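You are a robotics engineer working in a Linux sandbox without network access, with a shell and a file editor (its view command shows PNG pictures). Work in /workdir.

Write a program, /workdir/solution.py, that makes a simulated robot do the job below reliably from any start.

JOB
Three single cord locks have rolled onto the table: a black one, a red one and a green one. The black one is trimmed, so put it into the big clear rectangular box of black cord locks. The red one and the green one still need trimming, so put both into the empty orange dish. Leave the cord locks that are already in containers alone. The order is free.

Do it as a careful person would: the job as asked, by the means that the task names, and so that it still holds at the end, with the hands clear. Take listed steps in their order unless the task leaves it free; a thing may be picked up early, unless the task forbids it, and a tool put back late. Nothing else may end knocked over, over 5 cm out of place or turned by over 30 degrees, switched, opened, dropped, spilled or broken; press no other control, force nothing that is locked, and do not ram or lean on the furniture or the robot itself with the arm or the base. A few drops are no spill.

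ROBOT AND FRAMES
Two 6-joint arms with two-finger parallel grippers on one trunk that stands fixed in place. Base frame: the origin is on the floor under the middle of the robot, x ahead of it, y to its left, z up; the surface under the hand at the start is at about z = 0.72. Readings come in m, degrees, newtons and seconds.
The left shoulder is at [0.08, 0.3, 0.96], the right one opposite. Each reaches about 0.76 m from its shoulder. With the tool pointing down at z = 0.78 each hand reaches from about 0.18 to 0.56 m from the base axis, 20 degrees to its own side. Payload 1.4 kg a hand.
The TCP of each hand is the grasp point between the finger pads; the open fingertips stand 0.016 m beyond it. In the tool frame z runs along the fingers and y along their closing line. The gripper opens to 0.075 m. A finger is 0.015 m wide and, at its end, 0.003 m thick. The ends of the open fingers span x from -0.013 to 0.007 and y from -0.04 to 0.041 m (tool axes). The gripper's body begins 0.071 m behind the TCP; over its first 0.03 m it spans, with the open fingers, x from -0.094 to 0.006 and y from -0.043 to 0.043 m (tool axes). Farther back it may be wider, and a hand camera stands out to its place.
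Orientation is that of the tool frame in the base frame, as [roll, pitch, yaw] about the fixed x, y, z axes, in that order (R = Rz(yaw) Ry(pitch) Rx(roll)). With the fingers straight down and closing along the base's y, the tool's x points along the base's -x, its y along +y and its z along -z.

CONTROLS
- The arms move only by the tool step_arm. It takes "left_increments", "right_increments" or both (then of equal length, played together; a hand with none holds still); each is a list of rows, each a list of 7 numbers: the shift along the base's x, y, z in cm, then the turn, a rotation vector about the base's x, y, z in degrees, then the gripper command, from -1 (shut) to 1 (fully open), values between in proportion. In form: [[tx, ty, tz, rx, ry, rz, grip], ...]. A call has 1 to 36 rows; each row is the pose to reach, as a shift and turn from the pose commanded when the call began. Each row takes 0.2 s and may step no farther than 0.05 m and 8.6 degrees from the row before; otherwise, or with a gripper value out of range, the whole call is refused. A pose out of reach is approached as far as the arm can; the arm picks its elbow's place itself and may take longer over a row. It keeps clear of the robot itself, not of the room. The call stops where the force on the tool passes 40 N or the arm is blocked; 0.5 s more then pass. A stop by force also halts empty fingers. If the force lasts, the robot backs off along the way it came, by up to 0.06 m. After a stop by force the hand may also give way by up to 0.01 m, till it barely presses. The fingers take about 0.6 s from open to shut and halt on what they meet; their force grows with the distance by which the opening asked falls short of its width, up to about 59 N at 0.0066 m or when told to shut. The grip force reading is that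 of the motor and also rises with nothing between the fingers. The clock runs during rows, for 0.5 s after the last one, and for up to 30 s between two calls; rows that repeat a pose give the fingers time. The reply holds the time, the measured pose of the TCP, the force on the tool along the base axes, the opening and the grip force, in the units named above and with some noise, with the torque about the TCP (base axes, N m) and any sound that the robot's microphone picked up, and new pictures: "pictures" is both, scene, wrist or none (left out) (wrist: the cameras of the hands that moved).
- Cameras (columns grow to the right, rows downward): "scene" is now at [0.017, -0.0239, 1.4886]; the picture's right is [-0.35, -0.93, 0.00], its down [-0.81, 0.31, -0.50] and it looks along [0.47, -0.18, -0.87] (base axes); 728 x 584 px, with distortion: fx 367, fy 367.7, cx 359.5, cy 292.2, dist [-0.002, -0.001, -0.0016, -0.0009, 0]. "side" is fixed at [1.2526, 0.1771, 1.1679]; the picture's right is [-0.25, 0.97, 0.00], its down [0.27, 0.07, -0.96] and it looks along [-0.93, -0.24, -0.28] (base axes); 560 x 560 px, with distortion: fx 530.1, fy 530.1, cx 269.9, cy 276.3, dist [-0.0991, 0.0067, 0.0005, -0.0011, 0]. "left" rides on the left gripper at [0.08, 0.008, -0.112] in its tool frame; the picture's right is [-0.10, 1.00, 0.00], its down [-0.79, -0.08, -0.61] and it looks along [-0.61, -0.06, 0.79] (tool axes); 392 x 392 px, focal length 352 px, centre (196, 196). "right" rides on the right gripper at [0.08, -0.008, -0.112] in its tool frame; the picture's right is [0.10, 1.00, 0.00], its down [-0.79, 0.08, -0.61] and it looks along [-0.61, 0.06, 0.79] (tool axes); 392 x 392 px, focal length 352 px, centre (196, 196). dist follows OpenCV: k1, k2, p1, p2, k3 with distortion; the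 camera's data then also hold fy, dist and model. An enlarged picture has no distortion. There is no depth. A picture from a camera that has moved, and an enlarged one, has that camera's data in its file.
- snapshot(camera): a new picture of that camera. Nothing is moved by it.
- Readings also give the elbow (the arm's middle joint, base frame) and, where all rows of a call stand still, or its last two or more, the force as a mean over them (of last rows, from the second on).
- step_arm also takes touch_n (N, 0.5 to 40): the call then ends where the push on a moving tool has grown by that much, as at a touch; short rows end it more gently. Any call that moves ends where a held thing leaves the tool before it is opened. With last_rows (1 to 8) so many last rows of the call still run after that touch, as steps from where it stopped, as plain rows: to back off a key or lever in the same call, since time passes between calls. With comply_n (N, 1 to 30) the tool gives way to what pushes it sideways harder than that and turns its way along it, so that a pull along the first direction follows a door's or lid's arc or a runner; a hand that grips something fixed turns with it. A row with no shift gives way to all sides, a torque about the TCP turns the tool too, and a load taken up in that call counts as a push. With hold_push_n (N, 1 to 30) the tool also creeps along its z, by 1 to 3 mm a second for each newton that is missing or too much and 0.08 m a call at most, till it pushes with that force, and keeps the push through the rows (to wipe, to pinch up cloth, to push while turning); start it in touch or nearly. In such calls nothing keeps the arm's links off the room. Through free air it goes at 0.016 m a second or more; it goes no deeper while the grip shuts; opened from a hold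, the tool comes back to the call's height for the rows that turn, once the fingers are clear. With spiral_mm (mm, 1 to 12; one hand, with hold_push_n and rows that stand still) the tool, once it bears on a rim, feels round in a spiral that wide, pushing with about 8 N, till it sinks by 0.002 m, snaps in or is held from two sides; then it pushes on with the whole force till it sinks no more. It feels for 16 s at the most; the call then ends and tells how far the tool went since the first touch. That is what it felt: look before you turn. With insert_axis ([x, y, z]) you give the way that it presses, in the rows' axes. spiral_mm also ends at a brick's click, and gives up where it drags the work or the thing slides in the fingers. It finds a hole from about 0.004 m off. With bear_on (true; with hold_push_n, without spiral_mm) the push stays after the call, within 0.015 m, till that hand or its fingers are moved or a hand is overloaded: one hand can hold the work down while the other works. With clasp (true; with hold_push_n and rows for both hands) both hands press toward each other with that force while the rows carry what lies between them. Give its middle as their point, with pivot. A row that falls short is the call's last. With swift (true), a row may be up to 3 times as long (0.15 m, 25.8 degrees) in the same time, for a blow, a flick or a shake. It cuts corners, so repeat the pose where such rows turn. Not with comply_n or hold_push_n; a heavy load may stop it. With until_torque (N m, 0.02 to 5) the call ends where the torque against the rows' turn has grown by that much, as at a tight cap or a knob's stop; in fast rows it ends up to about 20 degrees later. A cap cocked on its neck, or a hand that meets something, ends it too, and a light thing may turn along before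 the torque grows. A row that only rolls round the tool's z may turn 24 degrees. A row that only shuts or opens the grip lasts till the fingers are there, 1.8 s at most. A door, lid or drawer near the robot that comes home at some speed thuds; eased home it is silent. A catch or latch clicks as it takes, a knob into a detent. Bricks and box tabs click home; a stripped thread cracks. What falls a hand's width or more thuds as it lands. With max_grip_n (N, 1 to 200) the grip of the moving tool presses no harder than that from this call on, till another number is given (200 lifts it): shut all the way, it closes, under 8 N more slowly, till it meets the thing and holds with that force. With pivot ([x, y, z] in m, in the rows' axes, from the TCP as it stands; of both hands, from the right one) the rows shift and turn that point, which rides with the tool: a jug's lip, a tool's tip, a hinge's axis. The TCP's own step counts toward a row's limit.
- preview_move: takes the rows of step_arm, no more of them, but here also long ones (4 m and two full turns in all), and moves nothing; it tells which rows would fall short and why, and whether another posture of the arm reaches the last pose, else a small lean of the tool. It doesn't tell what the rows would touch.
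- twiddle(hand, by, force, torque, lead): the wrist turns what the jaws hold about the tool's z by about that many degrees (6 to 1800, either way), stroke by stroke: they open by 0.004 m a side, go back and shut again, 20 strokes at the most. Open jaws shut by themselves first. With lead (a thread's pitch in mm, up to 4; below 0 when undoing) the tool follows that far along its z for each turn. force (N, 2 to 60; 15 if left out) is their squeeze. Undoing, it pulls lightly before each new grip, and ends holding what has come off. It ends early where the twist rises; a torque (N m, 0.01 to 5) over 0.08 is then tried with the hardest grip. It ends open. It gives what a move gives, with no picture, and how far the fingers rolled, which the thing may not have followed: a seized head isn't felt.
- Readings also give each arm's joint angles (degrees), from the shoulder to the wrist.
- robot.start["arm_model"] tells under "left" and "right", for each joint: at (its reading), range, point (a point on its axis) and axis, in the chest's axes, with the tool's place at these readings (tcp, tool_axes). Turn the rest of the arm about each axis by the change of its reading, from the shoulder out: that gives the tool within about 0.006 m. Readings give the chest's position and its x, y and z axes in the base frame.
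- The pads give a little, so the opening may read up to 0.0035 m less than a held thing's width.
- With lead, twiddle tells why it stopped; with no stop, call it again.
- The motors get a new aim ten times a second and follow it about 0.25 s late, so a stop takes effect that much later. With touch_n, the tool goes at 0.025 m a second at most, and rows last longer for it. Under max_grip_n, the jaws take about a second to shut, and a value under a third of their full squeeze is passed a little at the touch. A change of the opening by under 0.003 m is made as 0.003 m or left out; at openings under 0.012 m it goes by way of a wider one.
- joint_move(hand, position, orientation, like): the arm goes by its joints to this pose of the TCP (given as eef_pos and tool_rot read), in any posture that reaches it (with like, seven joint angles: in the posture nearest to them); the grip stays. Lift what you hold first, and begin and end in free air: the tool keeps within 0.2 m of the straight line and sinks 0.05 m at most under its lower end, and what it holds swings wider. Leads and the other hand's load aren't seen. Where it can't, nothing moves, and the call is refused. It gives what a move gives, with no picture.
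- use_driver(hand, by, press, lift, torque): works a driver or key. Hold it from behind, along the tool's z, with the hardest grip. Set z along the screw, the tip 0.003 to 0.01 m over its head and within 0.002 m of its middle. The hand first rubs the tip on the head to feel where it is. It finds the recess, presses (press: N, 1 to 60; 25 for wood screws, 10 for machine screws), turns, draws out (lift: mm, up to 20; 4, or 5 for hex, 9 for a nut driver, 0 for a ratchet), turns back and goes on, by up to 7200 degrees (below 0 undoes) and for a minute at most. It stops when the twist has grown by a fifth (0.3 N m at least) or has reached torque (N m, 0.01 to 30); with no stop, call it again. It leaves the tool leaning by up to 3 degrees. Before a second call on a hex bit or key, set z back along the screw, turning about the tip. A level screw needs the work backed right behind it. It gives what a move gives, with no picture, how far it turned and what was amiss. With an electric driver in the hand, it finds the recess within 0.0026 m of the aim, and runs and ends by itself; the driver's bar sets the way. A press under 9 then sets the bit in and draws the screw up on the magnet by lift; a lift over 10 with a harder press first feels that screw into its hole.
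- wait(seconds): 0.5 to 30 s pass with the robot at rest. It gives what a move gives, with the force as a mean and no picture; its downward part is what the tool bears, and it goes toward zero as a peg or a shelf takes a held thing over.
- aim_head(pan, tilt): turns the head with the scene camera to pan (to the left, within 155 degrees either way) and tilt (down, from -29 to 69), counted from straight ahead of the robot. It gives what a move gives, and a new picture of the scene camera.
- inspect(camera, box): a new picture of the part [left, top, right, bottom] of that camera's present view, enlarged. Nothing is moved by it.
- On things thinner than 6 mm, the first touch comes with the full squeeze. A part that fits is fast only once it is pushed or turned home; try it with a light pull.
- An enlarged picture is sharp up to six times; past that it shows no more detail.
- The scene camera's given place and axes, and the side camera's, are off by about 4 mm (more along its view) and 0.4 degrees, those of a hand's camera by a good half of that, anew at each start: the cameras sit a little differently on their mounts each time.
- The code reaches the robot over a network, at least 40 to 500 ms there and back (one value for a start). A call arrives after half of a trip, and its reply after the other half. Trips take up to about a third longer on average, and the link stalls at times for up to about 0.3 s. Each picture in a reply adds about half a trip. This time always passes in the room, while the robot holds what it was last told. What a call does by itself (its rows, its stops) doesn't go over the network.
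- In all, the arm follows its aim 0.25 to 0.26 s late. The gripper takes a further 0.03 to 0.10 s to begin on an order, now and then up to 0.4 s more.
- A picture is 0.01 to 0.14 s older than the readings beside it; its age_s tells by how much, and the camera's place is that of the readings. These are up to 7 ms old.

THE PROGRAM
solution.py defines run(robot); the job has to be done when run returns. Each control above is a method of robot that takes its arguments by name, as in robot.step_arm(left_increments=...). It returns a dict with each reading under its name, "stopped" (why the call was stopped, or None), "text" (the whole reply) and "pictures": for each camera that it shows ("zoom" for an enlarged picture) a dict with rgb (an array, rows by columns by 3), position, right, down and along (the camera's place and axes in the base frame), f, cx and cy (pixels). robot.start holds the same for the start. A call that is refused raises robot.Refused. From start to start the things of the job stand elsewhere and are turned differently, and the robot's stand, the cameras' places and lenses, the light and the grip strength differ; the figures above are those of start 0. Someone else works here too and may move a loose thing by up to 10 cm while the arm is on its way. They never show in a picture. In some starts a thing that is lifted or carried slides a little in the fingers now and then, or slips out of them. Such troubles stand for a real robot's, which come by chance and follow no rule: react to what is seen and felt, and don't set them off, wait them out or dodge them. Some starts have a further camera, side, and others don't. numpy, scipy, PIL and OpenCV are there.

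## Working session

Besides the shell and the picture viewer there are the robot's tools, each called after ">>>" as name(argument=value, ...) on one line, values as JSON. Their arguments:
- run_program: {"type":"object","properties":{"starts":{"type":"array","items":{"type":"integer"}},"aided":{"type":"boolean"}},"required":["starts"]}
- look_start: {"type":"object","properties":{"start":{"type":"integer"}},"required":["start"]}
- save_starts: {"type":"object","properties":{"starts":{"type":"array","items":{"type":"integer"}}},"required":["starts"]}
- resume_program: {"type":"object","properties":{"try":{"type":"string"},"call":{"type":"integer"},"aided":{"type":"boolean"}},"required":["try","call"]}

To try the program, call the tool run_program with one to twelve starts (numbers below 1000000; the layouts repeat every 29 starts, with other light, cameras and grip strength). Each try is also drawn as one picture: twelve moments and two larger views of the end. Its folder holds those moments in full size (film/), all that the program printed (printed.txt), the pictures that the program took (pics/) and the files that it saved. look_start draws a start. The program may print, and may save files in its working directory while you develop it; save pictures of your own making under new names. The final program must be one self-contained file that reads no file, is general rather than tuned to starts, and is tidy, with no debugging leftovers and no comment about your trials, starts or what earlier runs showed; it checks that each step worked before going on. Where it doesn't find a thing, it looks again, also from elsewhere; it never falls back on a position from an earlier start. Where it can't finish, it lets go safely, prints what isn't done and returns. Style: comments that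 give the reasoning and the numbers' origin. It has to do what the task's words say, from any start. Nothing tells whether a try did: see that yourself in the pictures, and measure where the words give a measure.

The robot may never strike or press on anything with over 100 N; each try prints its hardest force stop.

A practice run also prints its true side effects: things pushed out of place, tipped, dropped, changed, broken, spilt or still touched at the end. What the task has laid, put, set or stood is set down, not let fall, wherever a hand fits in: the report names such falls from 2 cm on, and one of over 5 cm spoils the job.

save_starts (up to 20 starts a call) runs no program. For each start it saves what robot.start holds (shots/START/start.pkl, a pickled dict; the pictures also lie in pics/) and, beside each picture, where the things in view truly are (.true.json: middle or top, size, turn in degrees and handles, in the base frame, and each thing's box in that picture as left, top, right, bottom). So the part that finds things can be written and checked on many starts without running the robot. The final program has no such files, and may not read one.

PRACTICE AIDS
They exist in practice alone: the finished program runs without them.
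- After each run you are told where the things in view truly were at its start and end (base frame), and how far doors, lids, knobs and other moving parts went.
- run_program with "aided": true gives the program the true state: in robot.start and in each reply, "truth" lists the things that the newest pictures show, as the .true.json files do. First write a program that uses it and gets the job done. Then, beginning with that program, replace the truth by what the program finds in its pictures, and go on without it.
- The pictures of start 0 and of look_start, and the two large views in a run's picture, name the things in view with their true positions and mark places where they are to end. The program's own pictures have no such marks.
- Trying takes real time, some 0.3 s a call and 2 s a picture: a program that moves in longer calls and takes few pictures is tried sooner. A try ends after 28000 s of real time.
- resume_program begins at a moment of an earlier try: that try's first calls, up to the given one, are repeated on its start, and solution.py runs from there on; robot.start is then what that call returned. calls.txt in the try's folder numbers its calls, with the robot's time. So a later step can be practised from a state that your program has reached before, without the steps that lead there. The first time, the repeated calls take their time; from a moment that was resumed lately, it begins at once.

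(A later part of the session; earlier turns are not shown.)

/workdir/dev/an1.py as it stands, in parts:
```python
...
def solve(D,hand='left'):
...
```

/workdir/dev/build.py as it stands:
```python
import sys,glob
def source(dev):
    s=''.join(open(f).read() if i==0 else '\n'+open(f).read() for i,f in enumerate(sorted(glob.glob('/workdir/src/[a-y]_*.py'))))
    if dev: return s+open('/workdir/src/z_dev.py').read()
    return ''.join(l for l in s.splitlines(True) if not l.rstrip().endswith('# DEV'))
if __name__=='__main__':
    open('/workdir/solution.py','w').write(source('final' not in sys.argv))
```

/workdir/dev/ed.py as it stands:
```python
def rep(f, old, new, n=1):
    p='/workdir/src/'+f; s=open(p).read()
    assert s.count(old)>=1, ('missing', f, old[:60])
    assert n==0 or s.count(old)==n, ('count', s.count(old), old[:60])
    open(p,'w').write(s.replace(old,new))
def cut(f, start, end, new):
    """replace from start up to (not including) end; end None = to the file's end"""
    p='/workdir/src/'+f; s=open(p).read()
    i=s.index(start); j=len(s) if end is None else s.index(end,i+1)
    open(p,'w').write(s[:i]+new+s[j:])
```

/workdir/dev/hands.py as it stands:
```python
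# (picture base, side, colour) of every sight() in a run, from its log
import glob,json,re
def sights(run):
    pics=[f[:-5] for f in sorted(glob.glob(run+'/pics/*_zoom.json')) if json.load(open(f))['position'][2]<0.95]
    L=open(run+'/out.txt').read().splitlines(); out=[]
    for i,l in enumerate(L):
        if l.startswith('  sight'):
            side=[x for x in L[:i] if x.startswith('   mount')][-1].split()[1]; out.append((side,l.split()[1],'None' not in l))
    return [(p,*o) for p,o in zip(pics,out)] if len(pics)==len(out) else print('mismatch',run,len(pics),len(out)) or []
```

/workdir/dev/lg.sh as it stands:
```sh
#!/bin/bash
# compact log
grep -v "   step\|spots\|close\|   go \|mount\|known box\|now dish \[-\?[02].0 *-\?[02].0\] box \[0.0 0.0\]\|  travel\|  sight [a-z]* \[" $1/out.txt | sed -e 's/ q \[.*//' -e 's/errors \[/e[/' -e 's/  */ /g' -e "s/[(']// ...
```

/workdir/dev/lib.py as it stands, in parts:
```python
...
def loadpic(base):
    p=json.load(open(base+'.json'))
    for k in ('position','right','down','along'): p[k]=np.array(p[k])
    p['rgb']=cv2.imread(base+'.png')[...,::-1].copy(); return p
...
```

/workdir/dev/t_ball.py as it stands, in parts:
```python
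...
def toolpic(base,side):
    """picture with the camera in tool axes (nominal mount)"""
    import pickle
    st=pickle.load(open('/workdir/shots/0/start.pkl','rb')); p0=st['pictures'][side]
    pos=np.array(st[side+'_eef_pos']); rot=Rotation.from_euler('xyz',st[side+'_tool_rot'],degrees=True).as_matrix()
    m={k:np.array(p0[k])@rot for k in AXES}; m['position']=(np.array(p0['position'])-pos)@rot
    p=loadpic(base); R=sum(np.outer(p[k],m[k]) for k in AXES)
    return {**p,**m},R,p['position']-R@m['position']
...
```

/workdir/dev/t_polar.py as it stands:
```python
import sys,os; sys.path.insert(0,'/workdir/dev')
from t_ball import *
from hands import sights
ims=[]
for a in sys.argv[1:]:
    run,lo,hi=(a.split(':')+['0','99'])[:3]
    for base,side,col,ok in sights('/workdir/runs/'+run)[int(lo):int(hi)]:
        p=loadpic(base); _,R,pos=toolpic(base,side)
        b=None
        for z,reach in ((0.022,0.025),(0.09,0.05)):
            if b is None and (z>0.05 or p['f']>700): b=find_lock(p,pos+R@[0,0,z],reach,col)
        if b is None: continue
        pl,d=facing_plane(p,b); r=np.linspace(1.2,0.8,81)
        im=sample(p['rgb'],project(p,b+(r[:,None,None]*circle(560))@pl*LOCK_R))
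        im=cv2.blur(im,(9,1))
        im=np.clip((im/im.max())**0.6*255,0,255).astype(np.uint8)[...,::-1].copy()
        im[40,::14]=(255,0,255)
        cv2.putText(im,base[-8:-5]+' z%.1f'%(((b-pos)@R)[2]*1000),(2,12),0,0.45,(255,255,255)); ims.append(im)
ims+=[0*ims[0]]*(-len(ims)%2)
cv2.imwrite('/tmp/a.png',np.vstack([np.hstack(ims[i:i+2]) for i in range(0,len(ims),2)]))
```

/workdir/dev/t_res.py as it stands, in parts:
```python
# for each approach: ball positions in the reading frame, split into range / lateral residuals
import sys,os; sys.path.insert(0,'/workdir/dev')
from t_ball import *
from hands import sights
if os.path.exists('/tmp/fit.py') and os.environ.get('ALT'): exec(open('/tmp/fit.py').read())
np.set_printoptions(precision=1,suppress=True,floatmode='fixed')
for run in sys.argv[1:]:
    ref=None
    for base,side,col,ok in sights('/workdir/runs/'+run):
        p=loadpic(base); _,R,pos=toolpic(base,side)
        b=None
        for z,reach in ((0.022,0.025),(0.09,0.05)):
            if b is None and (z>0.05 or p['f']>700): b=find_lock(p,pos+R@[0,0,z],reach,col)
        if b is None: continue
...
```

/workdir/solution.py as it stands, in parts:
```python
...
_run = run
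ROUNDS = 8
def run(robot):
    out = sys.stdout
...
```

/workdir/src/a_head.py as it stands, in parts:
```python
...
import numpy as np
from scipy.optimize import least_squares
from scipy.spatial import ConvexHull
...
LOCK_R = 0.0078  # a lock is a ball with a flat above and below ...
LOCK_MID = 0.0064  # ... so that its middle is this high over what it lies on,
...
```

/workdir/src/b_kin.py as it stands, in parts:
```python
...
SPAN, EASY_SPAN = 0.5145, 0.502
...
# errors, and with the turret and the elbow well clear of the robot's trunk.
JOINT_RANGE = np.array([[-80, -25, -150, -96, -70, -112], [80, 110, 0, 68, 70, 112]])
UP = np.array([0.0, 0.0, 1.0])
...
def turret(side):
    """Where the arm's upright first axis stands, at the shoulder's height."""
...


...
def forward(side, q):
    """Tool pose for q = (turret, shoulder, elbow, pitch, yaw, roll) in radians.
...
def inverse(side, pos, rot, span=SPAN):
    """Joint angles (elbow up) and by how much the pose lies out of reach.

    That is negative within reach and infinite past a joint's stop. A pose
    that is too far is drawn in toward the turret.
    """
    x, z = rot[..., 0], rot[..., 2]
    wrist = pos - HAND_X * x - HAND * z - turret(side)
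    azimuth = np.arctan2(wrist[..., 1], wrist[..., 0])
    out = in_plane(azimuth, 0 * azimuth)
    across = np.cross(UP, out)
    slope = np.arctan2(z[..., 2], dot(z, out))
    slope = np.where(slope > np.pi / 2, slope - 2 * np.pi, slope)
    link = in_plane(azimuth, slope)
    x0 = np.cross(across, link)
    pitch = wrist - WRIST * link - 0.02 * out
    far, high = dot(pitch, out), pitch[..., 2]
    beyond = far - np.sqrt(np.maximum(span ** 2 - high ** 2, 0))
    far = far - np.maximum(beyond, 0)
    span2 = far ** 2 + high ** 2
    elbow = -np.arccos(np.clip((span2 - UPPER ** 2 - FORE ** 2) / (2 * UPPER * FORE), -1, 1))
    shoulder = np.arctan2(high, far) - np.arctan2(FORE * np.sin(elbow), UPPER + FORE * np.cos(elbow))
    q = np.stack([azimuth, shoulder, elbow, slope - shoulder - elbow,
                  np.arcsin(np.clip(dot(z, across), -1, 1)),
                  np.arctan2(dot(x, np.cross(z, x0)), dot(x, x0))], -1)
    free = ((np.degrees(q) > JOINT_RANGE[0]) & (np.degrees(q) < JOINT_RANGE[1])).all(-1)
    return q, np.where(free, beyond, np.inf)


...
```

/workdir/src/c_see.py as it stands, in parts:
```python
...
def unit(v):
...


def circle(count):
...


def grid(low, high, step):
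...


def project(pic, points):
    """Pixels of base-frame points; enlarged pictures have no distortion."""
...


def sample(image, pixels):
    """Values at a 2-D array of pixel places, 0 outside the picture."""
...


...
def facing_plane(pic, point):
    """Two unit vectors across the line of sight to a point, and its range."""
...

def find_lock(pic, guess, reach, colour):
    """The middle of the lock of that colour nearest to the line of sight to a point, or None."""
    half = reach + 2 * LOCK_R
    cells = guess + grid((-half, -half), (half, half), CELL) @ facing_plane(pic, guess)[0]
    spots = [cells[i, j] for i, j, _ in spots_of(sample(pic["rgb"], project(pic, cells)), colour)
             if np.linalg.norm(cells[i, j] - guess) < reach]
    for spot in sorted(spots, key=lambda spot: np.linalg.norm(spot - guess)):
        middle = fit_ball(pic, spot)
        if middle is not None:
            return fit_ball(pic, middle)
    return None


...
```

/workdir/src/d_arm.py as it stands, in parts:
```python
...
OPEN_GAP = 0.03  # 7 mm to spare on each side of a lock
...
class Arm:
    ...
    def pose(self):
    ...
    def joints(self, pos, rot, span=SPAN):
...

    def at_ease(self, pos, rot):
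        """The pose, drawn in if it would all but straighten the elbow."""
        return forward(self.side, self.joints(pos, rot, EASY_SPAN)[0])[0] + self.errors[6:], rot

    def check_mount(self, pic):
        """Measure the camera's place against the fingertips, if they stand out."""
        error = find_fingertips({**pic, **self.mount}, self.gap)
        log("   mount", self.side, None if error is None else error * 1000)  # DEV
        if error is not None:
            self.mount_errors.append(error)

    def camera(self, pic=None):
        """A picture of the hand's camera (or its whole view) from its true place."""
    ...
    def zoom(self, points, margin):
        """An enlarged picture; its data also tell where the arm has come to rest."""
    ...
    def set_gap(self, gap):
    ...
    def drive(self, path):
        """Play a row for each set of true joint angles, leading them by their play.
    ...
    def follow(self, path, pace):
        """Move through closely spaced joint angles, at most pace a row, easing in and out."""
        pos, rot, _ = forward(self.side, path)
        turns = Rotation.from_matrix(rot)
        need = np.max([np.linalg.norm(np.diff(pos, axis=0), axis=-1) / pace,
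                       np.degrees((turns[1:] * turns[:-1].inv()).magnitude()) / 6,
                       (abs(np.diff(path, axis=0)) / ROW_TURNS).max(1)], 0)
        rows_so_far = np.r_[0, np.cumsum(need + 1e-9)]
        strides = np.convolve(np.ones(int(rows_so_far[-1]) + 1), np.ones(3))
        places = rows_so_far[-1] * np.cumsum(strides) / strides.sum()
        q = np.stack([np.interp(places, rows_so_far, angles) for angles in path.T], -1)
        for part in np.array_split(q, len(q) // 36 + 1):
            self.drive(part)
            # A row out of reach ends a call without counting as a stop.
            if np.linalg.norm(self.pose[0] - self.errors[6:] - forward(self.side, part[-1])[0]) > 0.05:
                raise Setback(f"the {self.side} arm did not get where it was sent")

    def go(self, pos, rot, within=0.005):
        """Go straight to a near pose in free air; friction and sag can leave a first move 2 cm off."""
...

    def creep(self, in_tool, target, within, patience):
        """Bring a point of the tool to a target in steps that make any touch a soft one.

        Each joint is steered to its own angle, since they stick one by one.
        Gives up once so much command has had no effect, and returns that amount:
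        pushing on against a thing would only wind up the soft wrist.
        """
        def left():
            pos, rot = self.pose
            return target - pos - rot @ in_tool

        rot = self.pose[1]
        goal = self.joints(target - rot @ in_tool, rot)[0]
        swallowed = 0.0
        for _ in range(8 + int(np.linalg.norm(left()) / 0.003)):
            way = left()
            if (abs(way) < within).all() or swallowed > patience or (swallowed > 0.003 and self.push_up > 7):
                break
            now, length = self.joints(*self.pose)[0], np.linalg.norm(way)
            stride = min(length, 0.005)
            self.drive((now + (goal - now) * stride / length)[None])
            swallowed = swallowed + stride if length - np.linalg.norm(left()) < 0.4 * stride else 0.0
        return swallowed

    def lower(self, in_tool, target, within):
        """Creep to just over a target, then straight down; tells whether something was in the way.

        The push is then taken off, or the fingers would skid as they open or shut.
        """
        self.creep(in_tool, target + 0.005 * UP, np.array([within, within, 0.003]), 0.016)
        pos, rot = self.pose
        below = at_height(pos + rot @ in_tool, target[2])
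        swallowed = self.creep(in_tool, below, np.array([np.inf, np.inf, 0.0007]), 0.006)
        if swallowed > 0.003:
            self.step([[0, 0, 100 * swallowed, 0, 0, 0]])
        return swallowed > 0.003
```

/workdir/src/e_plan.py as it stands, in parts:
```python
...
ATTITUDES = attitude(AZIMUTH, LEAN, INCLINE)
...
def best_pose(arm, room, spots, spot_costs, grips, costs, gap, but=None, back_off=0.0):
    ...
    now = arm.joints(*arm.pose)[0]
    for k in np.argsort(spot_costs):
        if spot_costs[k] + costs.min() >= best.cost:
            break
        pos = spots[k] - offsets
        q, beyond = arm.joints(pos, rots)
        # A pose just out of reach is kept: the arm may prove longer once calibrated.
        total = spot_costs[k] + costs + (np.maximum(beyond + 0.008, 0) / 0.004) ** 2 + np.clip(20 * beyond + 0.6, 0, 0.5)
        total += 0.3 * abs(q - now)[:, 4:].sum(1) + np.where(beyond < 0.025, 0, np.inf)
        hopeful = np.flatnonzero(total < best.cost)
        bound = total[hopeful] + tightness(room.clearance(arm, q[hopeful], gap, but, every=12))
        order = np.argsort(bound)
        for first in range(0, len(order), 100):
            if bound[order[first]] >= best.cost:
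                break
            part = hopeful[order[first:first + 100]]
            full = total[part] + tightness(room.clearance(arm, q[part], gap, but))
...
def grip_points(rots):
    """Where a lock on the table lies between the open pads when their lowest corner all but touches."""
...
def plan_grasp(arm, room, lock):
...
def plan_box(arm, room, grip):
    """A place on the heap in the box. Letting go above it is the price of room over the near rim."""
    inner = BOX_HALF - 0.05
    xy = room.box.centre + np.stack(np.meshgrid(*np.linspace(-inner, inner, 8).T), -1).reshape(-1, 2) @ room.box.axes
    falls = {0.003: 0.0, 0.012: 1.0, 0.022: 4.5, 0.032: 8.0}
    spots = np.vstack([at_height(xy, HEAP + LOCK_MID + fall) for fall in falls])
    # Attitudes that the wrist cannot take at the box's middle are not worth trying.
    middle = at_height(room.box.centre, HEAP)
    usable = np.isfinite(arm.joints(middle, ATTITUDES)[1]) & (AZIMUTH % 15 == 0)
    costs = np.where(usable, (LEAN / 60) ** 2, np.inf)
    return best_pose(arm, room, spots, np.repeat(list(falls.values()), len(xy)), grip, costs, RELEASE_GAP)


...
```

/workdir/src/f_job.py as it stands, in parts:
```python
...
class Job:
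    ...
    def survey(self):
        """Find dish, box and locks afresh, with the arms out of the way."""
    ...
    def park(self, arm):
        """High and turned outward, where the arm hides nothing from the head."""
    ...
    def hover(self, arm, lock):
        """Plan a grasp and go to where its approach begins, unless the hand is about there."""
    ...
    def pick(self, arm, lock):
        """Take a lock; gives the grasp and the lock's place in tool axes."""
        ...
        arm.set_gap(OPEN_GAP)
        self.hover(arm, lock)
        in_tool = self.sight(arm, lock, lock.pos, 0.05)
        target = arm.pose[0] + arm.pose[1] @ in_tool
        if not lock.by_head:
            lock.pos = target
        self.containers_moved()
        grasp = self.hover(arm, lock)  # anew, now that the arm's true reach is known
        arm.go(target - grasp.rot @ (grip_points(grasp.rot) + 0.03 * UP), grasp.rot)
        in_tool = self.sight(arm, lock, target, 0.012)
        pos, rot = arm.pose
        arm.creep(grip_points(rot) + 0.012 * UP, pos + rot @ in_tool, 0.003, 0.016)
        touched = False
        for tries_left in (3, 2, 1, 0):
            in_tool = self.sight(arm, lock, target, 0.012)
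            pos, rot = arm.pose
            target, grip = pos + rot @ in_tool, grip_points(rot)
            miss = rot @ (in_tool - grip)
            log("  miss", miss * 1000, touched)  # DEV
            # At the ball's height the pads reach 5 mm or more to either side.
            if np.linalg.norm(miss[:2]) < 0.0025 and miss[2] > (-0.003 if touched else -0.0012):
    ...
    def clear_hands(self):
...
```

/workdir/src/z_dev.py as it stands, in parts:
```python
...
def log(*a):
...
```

View /tmp/a.png

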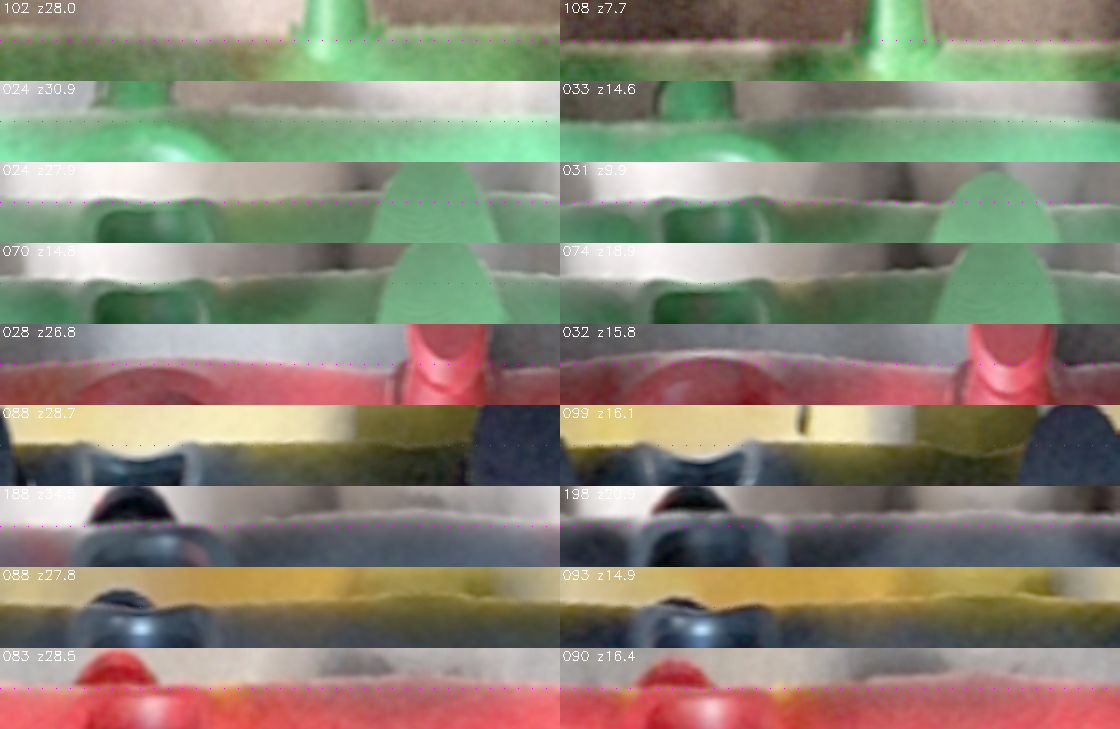

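```bash
cd /workdir && cat > /tmp/fit.py <<'E'
import os
BALL_R=float(os.environ.get('BR',0.0081))
S1,S2,K=[float(v) for v in os.environ.get('PAR','1.5,5,1').split(',')]
Q=[]
def fit_ball(pic, guess):
    plane, distance = facing_plane(pic, guess)
    cells = 32
    patch = sample(pic["rgb"], project(pic, guess + grid((-2, -2), (2, 2), 1 / cells) @ plane * BALL_R))
    brightness = cv2.GaussianBlur(patch.mean(-1), (0, 0), 5)[..., None] + 15
    spokes = circle(72)
    spokes = spokes[abs(spokes @ plane[:, 2]) < LOCK_MID / BALL_R]
    best = np.array([0.0, 0.0, 1.0])
    for step, blur, count in ((0.05, 1.5, (23, 23, 9)), (0.015, 0.8, (11, 11, 9))):
        circles = best + step * (np.indices(count).reshape(3, -1).T - np.array(count) // 2)
        points = (circles[:, None, :2] + circles[:, None, 2:] * spokes + 2) * cells
        slopes = [sample(slope, points[..., ::-1] + 0.5) for slope in
                  np.gradient(cv2.GaussianBlur(patch, (0, 0), blur) / brightness, axis=(0, 1))]
        across, along = (np.linalg.norm(slopes[0] * way[:, :1] + slopes[1] * way[:, 1:], axis=-1)
                         for way in (spokes, spokes[:, ::-1] * [1, -1]))
        edges = np.maximum(across - along, 0)
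        i = np.log1p(edges / 0.05).mean(1).argmax()
        best = circles[i]
    if np.median(edges[i]) < 0.04:
        return None
    # polar refinement
    step=0.005
    for it in range(2):
        radii = best[2] + step*np.arange(-60, 61)
        pts = best[:2] + circle(360)[:, None] * radii[:, None]
        polar = np.log(sample(pic["rgb"], project(pic, guess + pts @ plane * BALL_R)) + 15)
        polar = np.roll(polar, 5, 0).reshape(36, 10, -1, 3).mean(1)
        from scipy.ndimage import gaussian_filter1d as g
        sharp = np.linalg.norm(g(polar, S1, axis=1, order=1) - g(polar, S2, axis=1, order=1), axis=-1)
        sharp = np.log1p(sharp / np.median(sharp) / K)
        sp = circle(36); use = np.flatnonzero(abs(sp @ plane[:, 2]) < LOCK_MID / BALL_R)
        ch = np.indices((25, 25, 37)).reshape(3, -1).T - [12, 12, 14]
        idx = np.round(60 + ch[:, 2:] + ch[:, :2] @ sp[use].T).astype(int)
        sc = sharp[use, idx].mean(1)
        best = best + step * ch[sc.argmax()]
    Q.append(sc.max())
    sight = unit(guess + BALL_R * best[:2] @ plane - pic["position"])
    return pic["position"] + sight * np.hypot(distance / best[2], BALL_R)
E
cat > dev/t_res2.py <<'E'
# range consistency over all approaches
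import sys,os; sys.path.insert(0,'/workdir/dev')
from t_ball import *
from hands import sights
if os.path.exists('/tmp/fit.py') and os.environ.get('ALT'): exec(open('/tmp/fit.py').read())
np.set_printoptions(precision=1,suppress=True,floatmode='fixed')
res=[];far=[];out=[]
for run in '021_start1 021_start17 021_start18 021_start27 019_start1 019_start0 019_start14 019_start28 018_start21 018_start9'.split():
    groups=[]
    for base,side,col,ok in sights('/workdir/runs/'+run):
        p=loadpic(base); _,R,pos=toolpic(base,side)
        b=None
        for z,reach in ((0.022,0.025),(0.09,0.05)):
            if b is None and (z>0.05 or p['f']>700): b=find_lock(p,pos+R@[0,0,z],reach,col)
        if b is None: continue
        t=(b-pos)@R
        if t[2]>0.06 or not groups: groups.append([])
        groups[-1].append((t[2],b,unit(b-p['position']),np.linalg.norm(b-p['position']),col,base[-8:-5]))
    for g in groups:
        near=[x for x in g if x[0]<0.06]
        if len(near)<3: continue
        m=np.median([x[1] for x in near],0)
        r=np.array([(x[1]-m)@x[2] for x in near])*1000; res+=list(r-r.mean())
        if abs(r).max()>2.5: out.append((run,near[0][4],near[0][5],r))
        if g[0][0]>0.06: far.append(((g[0][1]-m)@g[0][2]*1000, (g[0][3]-np.mean([x[3] for x in near]))*1000))
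res=np.array(res); far=np.array(far)
print('n',len(res),'rms %.2f'%res.std(),'p90 %.2f'%np.percentile(abs(res),90),'max %.1f'%abs(res).max(),'far median %.2f mad %.2f of %.0f'%(np.median(far[:,0]),np.median(abs(far[:,0]-np.median(far[:,0]))),far[:,1].mean()))
if 'v' in sys.argv:
    for o in out: print(*o)
E
nproc; (python3 dev/t_res2.py &  for P in 1.5,5,1 2,6,1 1,4,1 2.5,5,1 1.5,5,3; do (echo $P $(ALT=1 PAR=$P python3 dev/t_res2.py)) & done; wait)
```

```text
2
n 145 rms 1.52 p90 2.41 max 6.2 far median 2.42 mad 1.70 of 56
1.5,5,1 n 145 rms 1.52 p90 2.41 max 6.2 far median 2.42 mad 1.70 of 56
1,4,1 n 145 rms 1.52 p90 2.41 max 6.2 far median 2.42 mad 1.70 of 56
2.5,5,1 n 145 rms 1.52 p90 2.41 max 6.2 far median 2.42 mad 1.70 of 56
2,6,1 n 145 rms 1.52 p90 2.41 max 6.2 far median 2.42 mad 1.70 of 56
1.5,5,3 n 145 rms 1.52 p90 2.41 max 6.2 far median 2.42 mad 1.70 of 56
```

```bash
cd /workdir && sed -i "s|exec(open('/tmp/fit.py').read())|import t_ball; exec(open('/tmp/fit.py').read(),t_ball.__dict__)|" dev/t_res2.py dev/t_res.py dev/t_fit2.py dev/t_fit.py && sed -i "s|^ims=\[\]|if os.environ.get('ALT'): import t_ball; exec(open('/tmp/fit.py').read(),t_ball.__dict__); LOCK_R=t_ball.BALL_R\nims=[]|" dev/t_polar.py && export OMP_NUM_THREADS=1; for PP in "1.5,5,1 2,6,1" "1,4,1 2.5,5,1"; do for P in $PP; do (echo $P $(ALT=1 PAR=$P python3 dev/t_res2.py)) & done; wait; done
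```

```text
1.5,5,1 n 145 rms 1.68 p90 2.55 max 6.2 far median 7.70 mad 2.78 of 61
2,6,1 n 145 rms 1.72 p90 2.69 max 5.9 far median 7.04 mad 2.94 of 61
2.5,5,1 n 145 rms 1.65 p90 2.52 max 5.9 far median 7.61 mad 2.98 of 61
1,4,1 n 145 rms 1.73 p90 2.73 max 5.7 far median 8.61 mad 3.22 of 63
```

```bash
cd /workdir && export OMP_NUM_THREADS=1; (ALT=1 python3 dev/t_res2.py v &  ALT=1 python3 dev/t_polar.py 019_start14:7:9 019_start28:2:4 021_start1:2:4 021_start1:9:11 021_start18:2:4 021_start18:7:9 021_start27:14:16 021_start17:6:8 019_start0:6:8; wait)
```

```text
n 145 rms 1.68 p90 2.55 max 6.2 far median 7.70 mad 2.78 of 61
021_start1 green 061 [ 2.6  1.1 -2.0 -1.6]
021_start18 red 024 [ 3.2  1.1 -1.1 -1.3]
021_start18 black 083 [-1.3  0.0  4.9]
021_start27 red 025 [ 1.1  0.1 -8.2]
021_start27 black 185 [ 3.4  0.1 -0.8 -0.6]
019_start1 black 213 [ 4.2  2.0 -0.5 -0.3 -0.1]
019_start0 red 079 [ 1.1  0.0 -2.9]
019_start0 black 135 [ 1.1  0.1 -4.3]
019_start0 black 187 [ 2.6  0.0 -2.5 -0.0]
019_start14 green 094 [ 0.3  0.0 -3.2]
019_start28 green 018 [ 3.5  0.0 -1.3]
018_start21 red 021 [ 0.4  0.0 -8.3]
018_start21 green 147 [-3.4 -1.0  7.2  1.0]
018_start9 green 021 [ 5.0 -0.3 -0.8]
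018_start9 black 135 [-0.4 -0.0  2.6]
```

View /tmp/a.png

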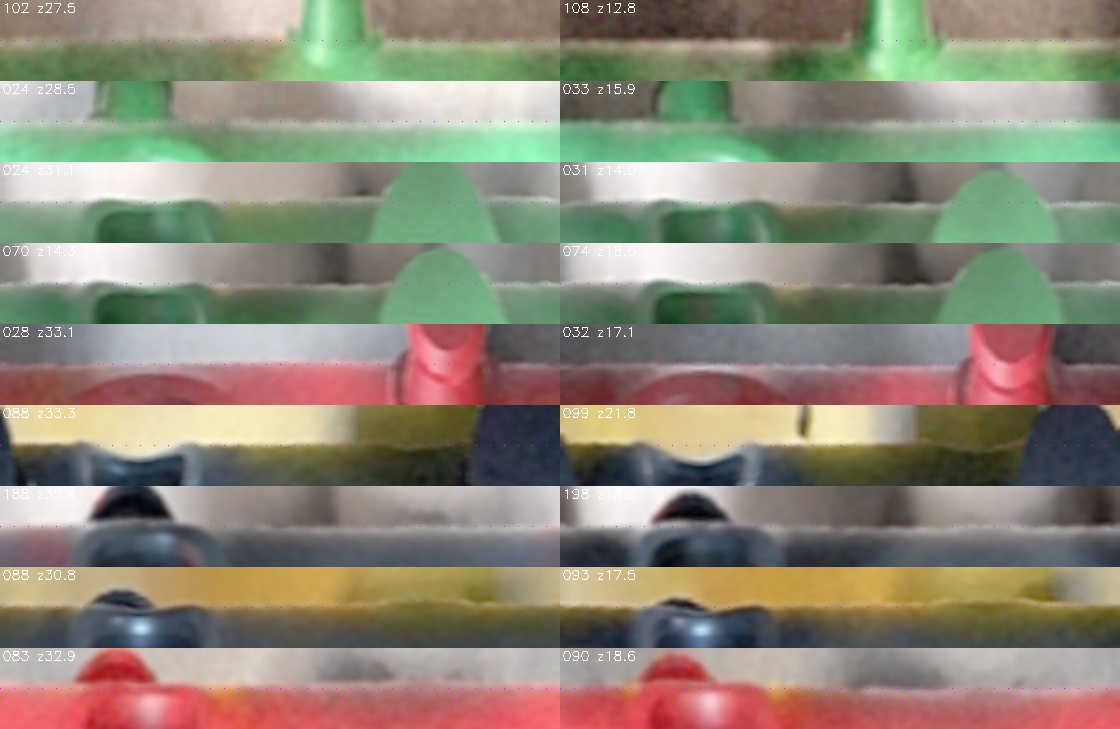

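```bash
cd /workdir && cat > dev/t_res3.py <<'E'
import sys,os,pickle; sys.path.insert(0,'/workdir/dev')
from t_ball import *
from hands import sights
if os.environ.get('ALT'): import t_ball; exec(open('/tmp/fit.py').read(),t_ball.__dict__)
G=[]
for run in '021_start1 021_start17 021_start18 021_start27 019_start1 019_start0 019_start14 019_start28 018_start21 018_start9'.split():
    groups=[]
    for base,side,col,ok in sights('/workdir/runs/'+run):
        p=loadpic(base); _,R,pos=toolpic(base,side)
        b=None
        for z,reach in ((0.022,0.025),(0.09,0.05)):
            if b is None and (z>0.05 or p['f']>700): b=find_lock(p,pos+R@[0,0,z],reach,col)
        if b is None: continue
        t=(b-pos)@R
        if t[2]>0.06 or not groups: groups.append([])
        groups[-1].append(dict(t=t,b=b,cam=p['position'],R=R,pos=pos,col=col,run=run,n=base[-8:-5],f=p['f'],side=side))
    G+=groups
pickle.dump(G,open('/tmp/G.pkl','wb'))
E
ALT=1 python3 dev/t_res3.py; python3 - <<'E'
import pickle,numpy as np
np.set_printoptions(precision=1,suppress=True,floatmode='fixed')
G=pickle.load(open('/tmp/G.pkl','rb'))
S=[]
for g in G:
    if len(g)<3 or g[0]['t'][2]<0.06: continue
    o=[]
    for a,b in zip(g,g[1:]):
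        d=b['cam']-a['cam']; v=(a['b']-a['cam'])-(b['b']-b['cam'])
        o.append('%.0f/%.1f'%(np.linalg.norm(d)*1000,(np.linalg.norm(v)-np.linalg.norm(d))*1000))
    a,b=g[0],g[2]; d=b['cam']-a['cam']; v=(a['b']-a['cam'])-(b['b']-b['cam']); S.append(np.linalg.norm(v)/np.linalg.norm(d))
    print(g[0]['run'],g[0]['side'][0],g[0]['col'],'f',[round(x['f']) for x in g[:3]],*o)
print(np.median(S),np.percentile(S,[25,75]))
E
```

```text
021_start1 r green f [561, 951, 951] 46/0.2 16/0.2 14/3.3 7/1.0 1/0.8
021_start1 r green f [556, 951, 951] 45/3.0 15/1.1 14/2.6 5/0.1
021_start1 r green f [554, 951, 951] 44/4.2 15/2.1 15/0.6
021_start1 l red f [556, 1000, 1007] 45/9.8 10/0.5 10/0.8 3/1.0
021_start17 l green f [558, 951, 951] 45/3.5 17/1.0 11/0.8
021_start17 l black f [556, 951, 951] 46/3.5 15/1.0 13/0.5
021_start17 l red f [558, 965, 965] 48/4.0 16/1.3 12/0.6
021_start18 l red f [556, 958, 958] 46/5.0 9/2.1 14/1.7 2/0.3
021_start18 l black f [554, 951, 951] 48/3.4 16/-0.9 15/-3.4
021_start18 l black f [561, 951, 951] 49/1.4 15/1.3 15/-0.2 8/-1.2 2/0.2
021_start18 l black f [561, 951, 951] 47/3.7 13/2.7 9/-1.2 5/-2.1 2/-0.6
021_start18 l black f [561, 951, 951] 50/4.0 15/0.7 13/0.0 5/0.2 3/-0.8
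021_start18 r black f [550, 992, 1000] 44/5.1 15/1.1 14/1.4
021_start18 l green f [565, 951, 951] 40/3.1 19/-1.3 15/3.4
021_start27 l red f [558, 958, 958] 50/8.3 11/0.5 13/8.2
021_start27 l green f [563, 965, 965] 40/5.9 14/0.5 12/0.5
021_start27 l black f [563, 978, 978] 44/11.3 10/-0.8 17/1.3
021_start27 r black f [563, 992, 1000] 34/5.3 10/3.3 15/1.9 5/-0.1
019_start1 r green f [558, 951, 951] 50/5.2 16/0.0 14/2.0
019_start1 l red f [556, 1007, 1007] 50/8.3 14/0.6 12/1.0 3/-0.3
019_start1 l black f [572, 992, 1007] 45/7.3 12/0.2 12/1.2
019_start1 r black f [554, 965, 965] 48/5.6 13/1.7 12/2.1 3/0.1 6/-0.0
019_start1 r black f [556, 951, 951] 47/5.0 14/2.0 14/-0.2
019_start0 l green f [554, 965, 965] 42/5.3 15/-0.8 12/0.9
019_start0 r red f [554, 978, 978] 42/5.9 17/1.1 12/2.5
019_start0 l black f [561, 958, 958] 48/12.3 10/0.7 14/3.9
019_start0 r black f [568, 972, 972] 42/4.6 17/2.5 12/2.3 3/-1.9
019_start14 l red f [558, 958, 965] 57/9.4 10/0.5 10/-0.0 3/0.4
019_start14 l green f [570, 978, 972] 33/3.1 25/0.0 11/2.7
019_start14 l black f [561, 972, 965] 41/11.1 16/0.0 15/1.6
019_start28 l green f [558, 985, 985] 50/8.8 15/3.2 12/1.0
019_start28 l red f [568, 978, 978] 45/6.8 13/1.2 12/0.4
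019_start28 l black f [563, 978, 978] 49/-1.4 12/0.6 15/-0.1
018_start21 l red f [708, 1069, 1045] 54/11.7 12/0.4 13/7.3
018_start21 l green f [711, 1078, 1045] 56/6.1 12/0.2 12/0.3
018_start21 l green f [711, 1045, 1037] 56/11.9 7/1.5 14/-2.2
018_start21 l green f [726, 1014, 1014] 49/22.0 14/-1.3 11/-3.9 1/5.4
018_start21 l black f [711, 1078, 1053] 52/10.3 11/1.0 12/0.3 7/-0.7
018_start21 r black f [708, 978, 1007] 53/7.4 6/0.3 14/0.7
018_start9 l green f [708, 992, 1007] 52/4.3 9/3.5 15/-0.1
018_start9 l red f [726, 1030, 1007] 42/2.6 15/0.9 15/0.2
018_start9 l black f [718, 1030, 1014] 39/2.4 15/-0.4 14/-2.3
1.1186041377434979 [1.1 1.2]
```

```bash
cd /workdir && python3 - <<'E'
import sys; sys.path.insert(0,'dev')
from ed import *
rep('a_head.py','from scipy.optimize','from scipy.ndimage import gaussian_filter1d\nfrom scipy.optimize')
cut('c_see.py','def fit_ball','def find_lock','''def rough_circle(pic, guess, plane, spokes):
    """Middle and radius, in lock radii, of the circle with an edge all round, or None."""
    cells = 32  # to a radius
    patch = sample(pic["rgb"], project(pic, guess + grid((-2, -2), (2, 2), 1 / cells) @ plane * LOCK_R))
    brightness = cv2.GaussianBlur(patch.mean(-1), (0, 0), 5)[..., None] + 15
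    best = np.array([0.0, 0.0, 1.0])
    for step, blur, count in ((0.05, 1.5, (23, 23, 9)), (0.015, 0.8, (11, 11, 9))):
        circles = best + step * (np.indices(count).reshape(3, -1).T - np.array(count) // 2)
        points = (circles[:, None, :2] + circles[:, None, 2:] * spokes + 2) * cells
        slopes = [sample(slope, points[..., ::-1] + 0.5) for slope in
                  np.gradient(cv2.GaussianBlur(patch, (0, 0), blur) / brightness, axis=(0, 1))]
        across, along = (np.linalg.norm(slopes[0] * way[:, :1] + slopes[1] * way[:, 1:], axis=-1)
                         for way in (spokes, spokes[:, ::-1] * [1, -1]))
        edges = np.maximum(across - along, 0)
        i = np.log1p(edges / 0.05).mean(1).argmax()
        best = circles[i]
    # Locks reach 0.07 to 0.3 here, other dark things 0.03 at the most.
    return best if np.median(edges[i]) > 0.045 else None


def fit_ball(pic, guess):
    """A lock's middle from its outline, whose size gives the range, or None.

    The glossy rim mirrors the ground, so the strongest edge lies some per cent
    inside the outline. That is the sharpest one, seen when averaged along arcs.
    """
    plane, distance = facing_plane(pic, guess)
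    spokes = circle(72)
    ball = abs(spokes @ plane[:, 2]) < LOCK_MID / LOCK_R  # the other spokes end at a flat
    best = rough_circle(pic, guess, plane, spokes[ball])
    if best is None:
        return None
    step = max(0.25 * distance / pic["f"] / LOCK_R, 0.005)  # a quarter of a pixel
    changes = np.indices((21, 21, 31)).reshape(3, -1).T - [10, 10, 12]
    outward = np.round(changes[:, 2:] + changes[:, :2] @ spokes[ball].T).astype(int)
    for _ in range(2):
        points = best[:2] + circle(360)[:, None] * (best[2] + step * np.arange(-50, 51))[:, None]
        rings = np.log(sample(pic["rgb"], project(pic, guess + points @ plane * LOCK_R)) + 15)
        arcs = gaussian_filter1d(rings, 3, axis=0, mode="wrap")[::5][ball]
        fine, broad = (gaussian_filter1d(arcs, width, axis=1, order=1) for width in (2, 5))
        sharp = np.linalg.norm(fine - broad, axis=-1)
        votes = np.log1p(sharp / (np.median(sharp) + 1e-9))[np.arange(len(arcs)), 50 + outward]
        best = best + step * changes[votes.mean(1).argmax()]
    sight = unit(guess + LOCK_R * best[:2] @ plane - pic["position"])
    return pic["position"] + sight * np.hypot(distance / best[2], LOCK_R)


''')
rep('b_kin.py','''    That is negative within reach and infinite past a joint's stop. A pose
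    that is too far is drawn in toward the turret.
''','''    That is negative within reach. A pose that is too far is drawn in toward the turret.
''')
rep('b_kin.py','''    free = ((np.degrees(q) > JOINT_RANGE[0]) & (np.degrees(q) < JOINT_RANGE[1])).all(-1)
    return q, np.where(free, beyond, np.inf)
''','''    return q, beyond


def within_stops(q):
    return ((q > JOINT_RANGE[0]) & (q < JOINT_RANGE[1])).all(-1)
''')
rep('b_kin.py','JOINT_RANGE = np.array(','JOINT_RANGE = np.radians(')
rep('e_plan.py','np.where(beyond < 0.025, 0, np.inf)','np.where((beyond < 0.025) & within_stops(q), 0, np.inf)')
rep('e_plan.py','np.isfinite(arm.joints(middle, ATTITUDES)[1])','within_stops(arm.joints(middle, ATTITUDES)[0])')
cut('d_arm.py','    def at_ease','    def check_mount','''    def at_ease(self, pos, rot):
        """The pose, turned to keep the wrist off its stops and drawn in to keep the elbow bent."""
        for _ in range(4):
            q = self.joints(pos, rot, EASY_SPAN)[0]
            q[3:] = np.clip(q[3:], *JOINT_RANGE[:, 3:])
            reached, rot, _ = forward(self.side, q)
        return reached + self.errors[6:], rot

''')
rep('d_arm.py','''easing in and out."""
        pos, rot''','''easing in and out."""
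        path = np.vstack([self.joints(*self.pose)[0], path])
        pos, rot''')
cut('d_arm.py','    def creep','    def lower','''    def creep(self, in_tool, target, within, patience):
        """Bring a point of the tool to a target in steps that make any touch a soft one.

        Only shoulder and wrist take part: friction makes shoulder and elbow
        start one after the other, which would swing the hand by a centimetre.
        Gives up once so much command has had no effect, and returns that amount:
        pushing on against a thing would only wind up the soft wrist.
        """
        def left():
            pos, rot = self.pose
            return target - pos - rot @ in_tool

        nudges = 0.001 * np.eye(6)[[1, 3, 4]]
        swallowed = 0.0
        for _ in range(8 + int(np.linalg.norm(left()) / 0.003)):
            way = left()
            if (abs(way) < within).all() or swallowed > patience or (swallowed > 0.003 and self.push_up > 7):
                break
            now, length = self.joints(*self.pose)[0], np.linalg.norm(way)
            stride = min(length, 0.005)
            pos, rot, _ = forward(self.side, np.vstack([now, now + nudges]))
            places = pos + rot @ in_tool
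            change = np.linalg.solve((places[1:] - places[0]).T, way * stride / length) @ nudges
            self.drive((now + change * min(1, np.radians(3) / abs(change).max()))[None])
            swallowed = swallowed + stride if length - np.linalg.norm(left()) < 0.4 * stride else 0.0
        return swallowed

''')
rep('f_job.py','''        arm.go(target - grasp.rot @ (grip_points(grasp.rot) + 0.03 * UP), grasp.rot)
        in_tool = self.sight(arm, lock, target, 0.012)
        pos, rot = arm.pose
        arm.creep(grip_points(rot) + 0.012 * UP, pos + rot @ in_tool, 0.003, 0.016)
''','''        arm.go(target + 0.028 * UP - grasp.rot @ grip_points(grasp.rot), grasp.rot)
        in_tool = self.sight(arm, lock, target, 0.012)
        pos, rot = arm.pose
        arm.creep(grip_points(rot), pos + rot @ in_tool + 0.013 * UP, 0.003, 0.016)
''')
E
cat > dev/x_scale.py <<'E'

def _run(robot):
    job=Job(robot); job.clear_hands(); job.survey()
    done=0
    for lock in job.room.locks:
        for arm in job.arms:
            g=plan_grasp(arm,job.room,lock)
            if g.cost>1.2 or done>=2: continue
            done+=1
            arm.set_gap(OPEN_GAP); job.hover(arm,lock)
            t=job.sight(arm,lock,lock.pos,0.05); target=arm.pose[0]+arm.pose[1]@t
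            rot=g.rot; view=rot@unit(np.array([0,0,0.03])-arm.mount['position'])
            base=target-rot@np.array([0,0,0.03])+0.01*UP
            for back in (0.0,0.14,0.0,0.14):
                arm.go(base-back*view+back*0.3*UP,rot,0.012); robot.wait(seconds=0.5)
                d=np.linalg.norm(arm.camera()['position']-target)
                pic=arm.zoom(target[None],0.03); b=find_lock(pic,target,0.025,lock.colour)
                if b is None: log('none'); continue
                pic=arm.zoom(b[None],0.03); b=find_lock(pic,b,0.01,lock.colour)
                raw=arm.reading[0]+arm.reading[1]@arm.mount['position']
                log('SCALE',arm.side,lock.colour,round(pic['f']),*(raw*1000).round(2),*((b-pic['position'])*1000).round(2))
            if done==2:
                job.pick(arm,lock)
                arm.go(arm.pose[0]+0.03*UP,arm.pose[1])
                for n in (2,3,5,8,12,20,3):
                    r=robot.step_arm(**{arm.side+'_increments':[[0,0,0,0,0,0,-1]]*6},max_grip_n=n)
                    log('GAP',n,r[arm.side+'_finger_gap'],r[arm.side+'_finger_force'])
                robot.inspect(camera=arm.side,box=[130,130,262,262])
                return
            job.park(arm)
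E
python3 dev/build.py && python3 - <<'E'
s=open('/workdir/solution.py').read()
s=s.replace('ROUNDS = 8\n','ROUNDS = 8\n'+open('/workdir/dev/x_scale.py').read())
open('/workdir/solution.py','w').write(s)
E
python3 -c "import ast;ast.parse(open('/workdir/solution.py').read())"
```

```text
(no output)
```

>>> run_program(starts=[0,1], aided=true)

```text
start 0: the program ran to its end; ended at 56 s after 30 calls; force stops 0; side effects: none; picture: runs/022_start0/film.png
truly, at the start (base frame, m): cord lock middle [0.6, -0.021, 0.726], turned -114.0 degrees; storage box middle [0.673, -0.232, 0.788], turned -7.0 degrees; cord lock middle [0.518, -0.004, 0.726], turned 30.0 degrees; plastic dish middle [0.331, 0.017, 0.739], turned -81.0 degrees; cord lock middle [0.577, 0.087, 0.726], turned -91.0 degrees; power bank plug middle [0.377, 0.306, 0.548], turned 136.0 degrees; power lead middle [0.451, 0.261, 0.547]; record key middle [0.512, 0.267, 0.561], slid to -0.0 (shut 0.0, open 0.001); carrying loop middle [0.44, 0.3, 0.535]; power bank middle [0.424, 0.371, 0.54], turned 136.0 degrees; recorder fan middle [0.54, 0.284, 0.553], turned to 0.0 degrees (shut 0.0, open 360.0); recorder plug middle [0.543, 0.24, 0.55], turned 156.0 degrees; data recorder middle [0.548, 0.283, 0.54], turned 156.0 degrees; kitchen scale middle [0.595, -0.615, 0.729], turned -90.0 degrees; camera lead middle [0.573, 0.354, 0.506]; camera lead middle [0.566, 0.366, 0.498]
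truly, at the end (base frame, m): cord lock middle [0.6, -0.021, 0.726], turned -114.0 degrees; storage box middle [0.673, -0.232, 0.788], turned -7.0 degrees; cord lock middle [0.518, -0.004, 0.726], turned 30.0 degrees; plastic dish middle [0.331, 0.017, 0.739], turned -81.0 degrees; cord lock middle [0.577, 0.087, 0.726], turned -91.0 degrees; kitchen scale middle [0.595, -0.615, 0.729], turned -90.0 degrees; power bank middle [0.424, 0.371, 0.54], turned 136.0 degrees; power bank plug middle [0.377, 0.306, 0.548], turned 136.0 degrees; sanding block middle [0.55, -0.765, 0.735], turned -178.0 degrees; carrying loop middle [0.44, 0.3, 0.535]; power lead middle [0.451, 0.261, 0.547]; record key middle [0.512, 0.267, 0.561], slid to -0.0 (shut 0.0, open 0.001); recorder fan middle [0.54, 0.284, 0.553], turned to 0.0 degrees (shut 0.0, open 360.0)
truly, parts that move: record key slides from 0 (shut) to 1 (open) mm: -0 at the start, -0 to -0 on the way, -0 at the end; recorder fan turns from 0 (shut) to 360 (open) degrees: 0 at the start, 0 to 0 on the way, 0 at the end; kitchen scale tare button slides from 0 (shut) to 2 (open) mm: -0 at the start, -0 to -0 on the way, -0 at the end; red cord lock plunger slides from 0 (shut) to 3 (open) mm: -0 at the start, -0 to -0 on the way, -0 at the end; green cord lock plunger slides from 0 (shut) to 3 (open) mm: -0 at the start, -0 to -0 on the way, -0 at the end; black cord lock plunger slides from 0 (shut) to 3 (open) mm: -0 at the start, -0 to -0 on the way, -0 at the end

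start 1: the program ran to its end; ended at 110 s after 74 calls; force stops 0; side effects: green lock is still touched; picture: runs/022_start1/film.png
truly, at the start (base frame, m): cord lock middle [0.658, 0.189, 0.726], turned -170.0 degrees; storage box middle [0.74, -0.105, 0.788], turned -174.0 degrees; cord lock middle [0.569, 0.212, 0.726], turned -62.0 degrees; plastic dish middle [0.381, -0.083, 0.739], turned -7.0 degrees; cord lock middle [0.459, 0.152, 0.726], turned -134.0 degrees; green cord lock plunger middle [0.454, 0.147, 0.726], slid to -0.0 (shut 0.0, open 0.003); black cord lock plunger middle [0.651, 0.188, 0.726], slid to -0.0 (shut 0.0, open 0.003); power lead middle [0.451, 0.311, 0.547]; power bank plug middle [0.377, 0.356, 0.548], turned 136.0 degrees; record key middle [0.512, 0.317, 0.561], slid to -0.0 (shut 0.0, open 0.001); carrying loop middle [0.44, 0.35, 0.535]; kitchen scale middle [0.595, -0.565, 0.729], turned -90.0 degrees; recorder fan middle [0.54, 0.334, 0.553], turned to 0.0 degrees (shut 0.0, open 360.0); kitchen scale tare button middle [0.509, -0.62, 0.739], slid to -0.0 (shut 0.0, open 0.002); recorder plug middle [0.543, 0.29, 0.55], turned 156.0 degrees; power bank middle [0.424, 0.421, 0.54], turned 136.0 degrees
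truly, at the end (base frame, m): cord lock middle [0.658, 0.189, 0.726], turned -170.0 degrees; storage box middle [0.74, -0.105, 0.788], turned -174.0 degrees; cord lock middle [0.569, 0.212, 0.726], turned -62.0 degrees; plastic dish middle [0.381, -0.083, 0.739], turned -7.0 degrees; cord lock middle [0.462, 0.151, 0.758], turned -134.0 degrees; green cord lock plunger middle [0.457, 0.145, 0.758], slid to -0.0 (shut 0.0, open 0.003); black cord lock plunger middle [0.651, 0.188, 0.726], slid to -0.0 (shut 0.0, open 0.003); recorder plug middle [0.543, 0.29, 0.55], turned 156.0 degrees; record key middle [0.512, 0.317, 0.561], slid to -0.0 (shut 0.0, open 0.001); power lead middle [0.451, 0.311, 0.547]; kitchen scale tare button middle [0.509, -0.62, 0.739], slid to -0.0 (shut 0.0, open 0.002); recorder fan middle [0.54, 0.334, 0.553], turned to 0.0 degrees (shut 0.0, open 360.0); data recorder middle [0.548, 0.333, 0.54], turned 156.0 degrees; carrying loop middle [0.44, 0.35, 0.535]; power bank plug middle [0.377, 0.356, 0.548], turned 136.0 degrees; kitchen scale middle [0.595, -0.565, 0.729], turned -90.0 degrees
truly, parts that move: green cord lock plunger slides from 0 (shut) to 3 (open) mm: -0 at the start, -0 to -0 on the way, -0 at the end; black cord lock plunger slides from 0 (shut) to 3 (open) mm: -0 at the start, -0 to -0 on the way, -0 at the end; record key slides from 0 (shut) to 1 (open) mm: -0 at the start, -0 to -0 on the way, -0 at the end; recorder fan turns from 0 (shut) to 360 (open) degrees: 0 at the start, 0 to 0 on the way, 0 at the end; kitchen scale tare button slides from 0 (shut) to 2 (open) mm: -0 at the start, -0 to -0 on the way, -0 at the end; red cord lock plunger slides from 0 (shut) to 3 (open) mm: -0 at the start, -0 to -0 on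 the way, -0 at the end
```

```bash
cd /workdir && grep -h "SCALE\|GAP\|close\|none\|Error" runs/022_start*/out.txt | cut -c1-120; python3 - <<'E'
import numpy as np,glob
for f in sorted(glob.glob('/workdir/runs/022_start*/out.txt')):
    A=np.array([[float(x) for x in l.split()[4:]] for l in open(f) if l.startswith('SCALE')])
    for k in range(0,len(A),4):
        a=A[k:k+4]; print([round(np.linalg.norm(a[i+1,3:]-a[i,3:])/np.linalg.norm(a[i+1,:3]-a[i,:3]),3) for i in range(len(a)-1)])
E
dev/lg.sh runs/022_start1 | tail -16 | head -9
```

```text
  close black 0.9899658634297736
  close green 0.9935174661179975
  close red 0.987602371593508
SCALE left green 1095 532.7 218.7 816.6 47.86 -132.88 -90.72
SCALE left green 2122 498.5 328.9 929.9 83.8 -240.29 -202.05
SCALE left green 1078 529.9 213.09 819.41 50.91 -127.45 -93.27
SCALE left green 2122 495.1 331.91 929.3 87.11 -243.19 -201.52
  close black 0.9827101039509435
  close green 0.9818456375857405
  close red 0.981028878676026
SCALE left black 1061 526.7 212.71 802.91 141.94 -22.3 -76.54
SCALE left black 2122 402.2 234.4 908.71 267.65 -53.14 -180.17
SCALE left black 1078 525.4 212.7 806.3 142.97 -21.96 -79.99
SCALE left black 2122 403.4 232.7 910.31 266.41 -51.87 -181.76
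SCALE left green 1140 392.0 117.01 876.32 70.98 35.78 -155.32
SCALE left green 2299 325.81 89.2 1036.6 137.58 59.07 -321.69
SCALE left green 1169 389.9 117.01 880.5 74.31 37.94 -160.23
SCALE left green 2299 330.4 90.11 1037.4 132.35 57.58 -320.92
GAP 2 0.0148 5.4
GAP 3 0.0148 5.6
GAP 5 0.0148 5.7
GAP 8 0.0148 6.2
GAP 12 0.0146 9.4
GAP 20 0.0144 19.3
GAP 3 0.0146 7.7
[np.float64(0.982), np.float64(0.982), np.float64(0.982)]
[np.float64(1.006), np.float64(1.008), np.float64(1.007)]
[np.float64(1.029), np.float64(1.021), np.float64(1.012)]
SCALE left green 2299 330.4 90.11 1037.4 132.35 57.58 -320.92
 grasp left cost 0.0 spot [458.2 149.7 726.4] az 38 lean 0 incl 0 beyond -75.1 clear 65.4
 in tool [ 4.4 3.2 85.4] grip [ 0.0 0.0 10.4] e[-0.4 0.0 -0.3 1.1 0.1 -1.9] [-7.6 4.6 4.0] resid [-2.2 -1.0 -1.0]
 grasp left cost 0.0 spot [458.2 149.7 726.4] az 38 lean 0 incl 0 beyond -75.3 clear 65.4
 in tool [-1.3 1.3 33.4] grip [-0.0 0.0 10.3] e[-0.4 0.3 0.4 -0.0 0.8 -1.4] [-7.9 1.7 -1.9] resid [-3.6 -1.4 2.4]
 in tool [ 1.8 2.1 20.9] grip [ 0.0 0.0 10.7] e[-0.5 0.4 0.7 -0.2 1.0 -1.5] [-9.0 1.9 -3.8] resid [-4.0 -1.8 3.9]
 miss [ -2.6 0.9 -10.2] False
 in tool [ 0.5 1.5 11.4] grip [ 0.0 0.0 10.8] e[-0.6 0.3 1.0 -0.3 1.6 -1.8] [-9.8 1.0 -4.9] resid [-3.6 -1.3 3.0]
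 miss [-1.3 1.0 -0.4] False
```

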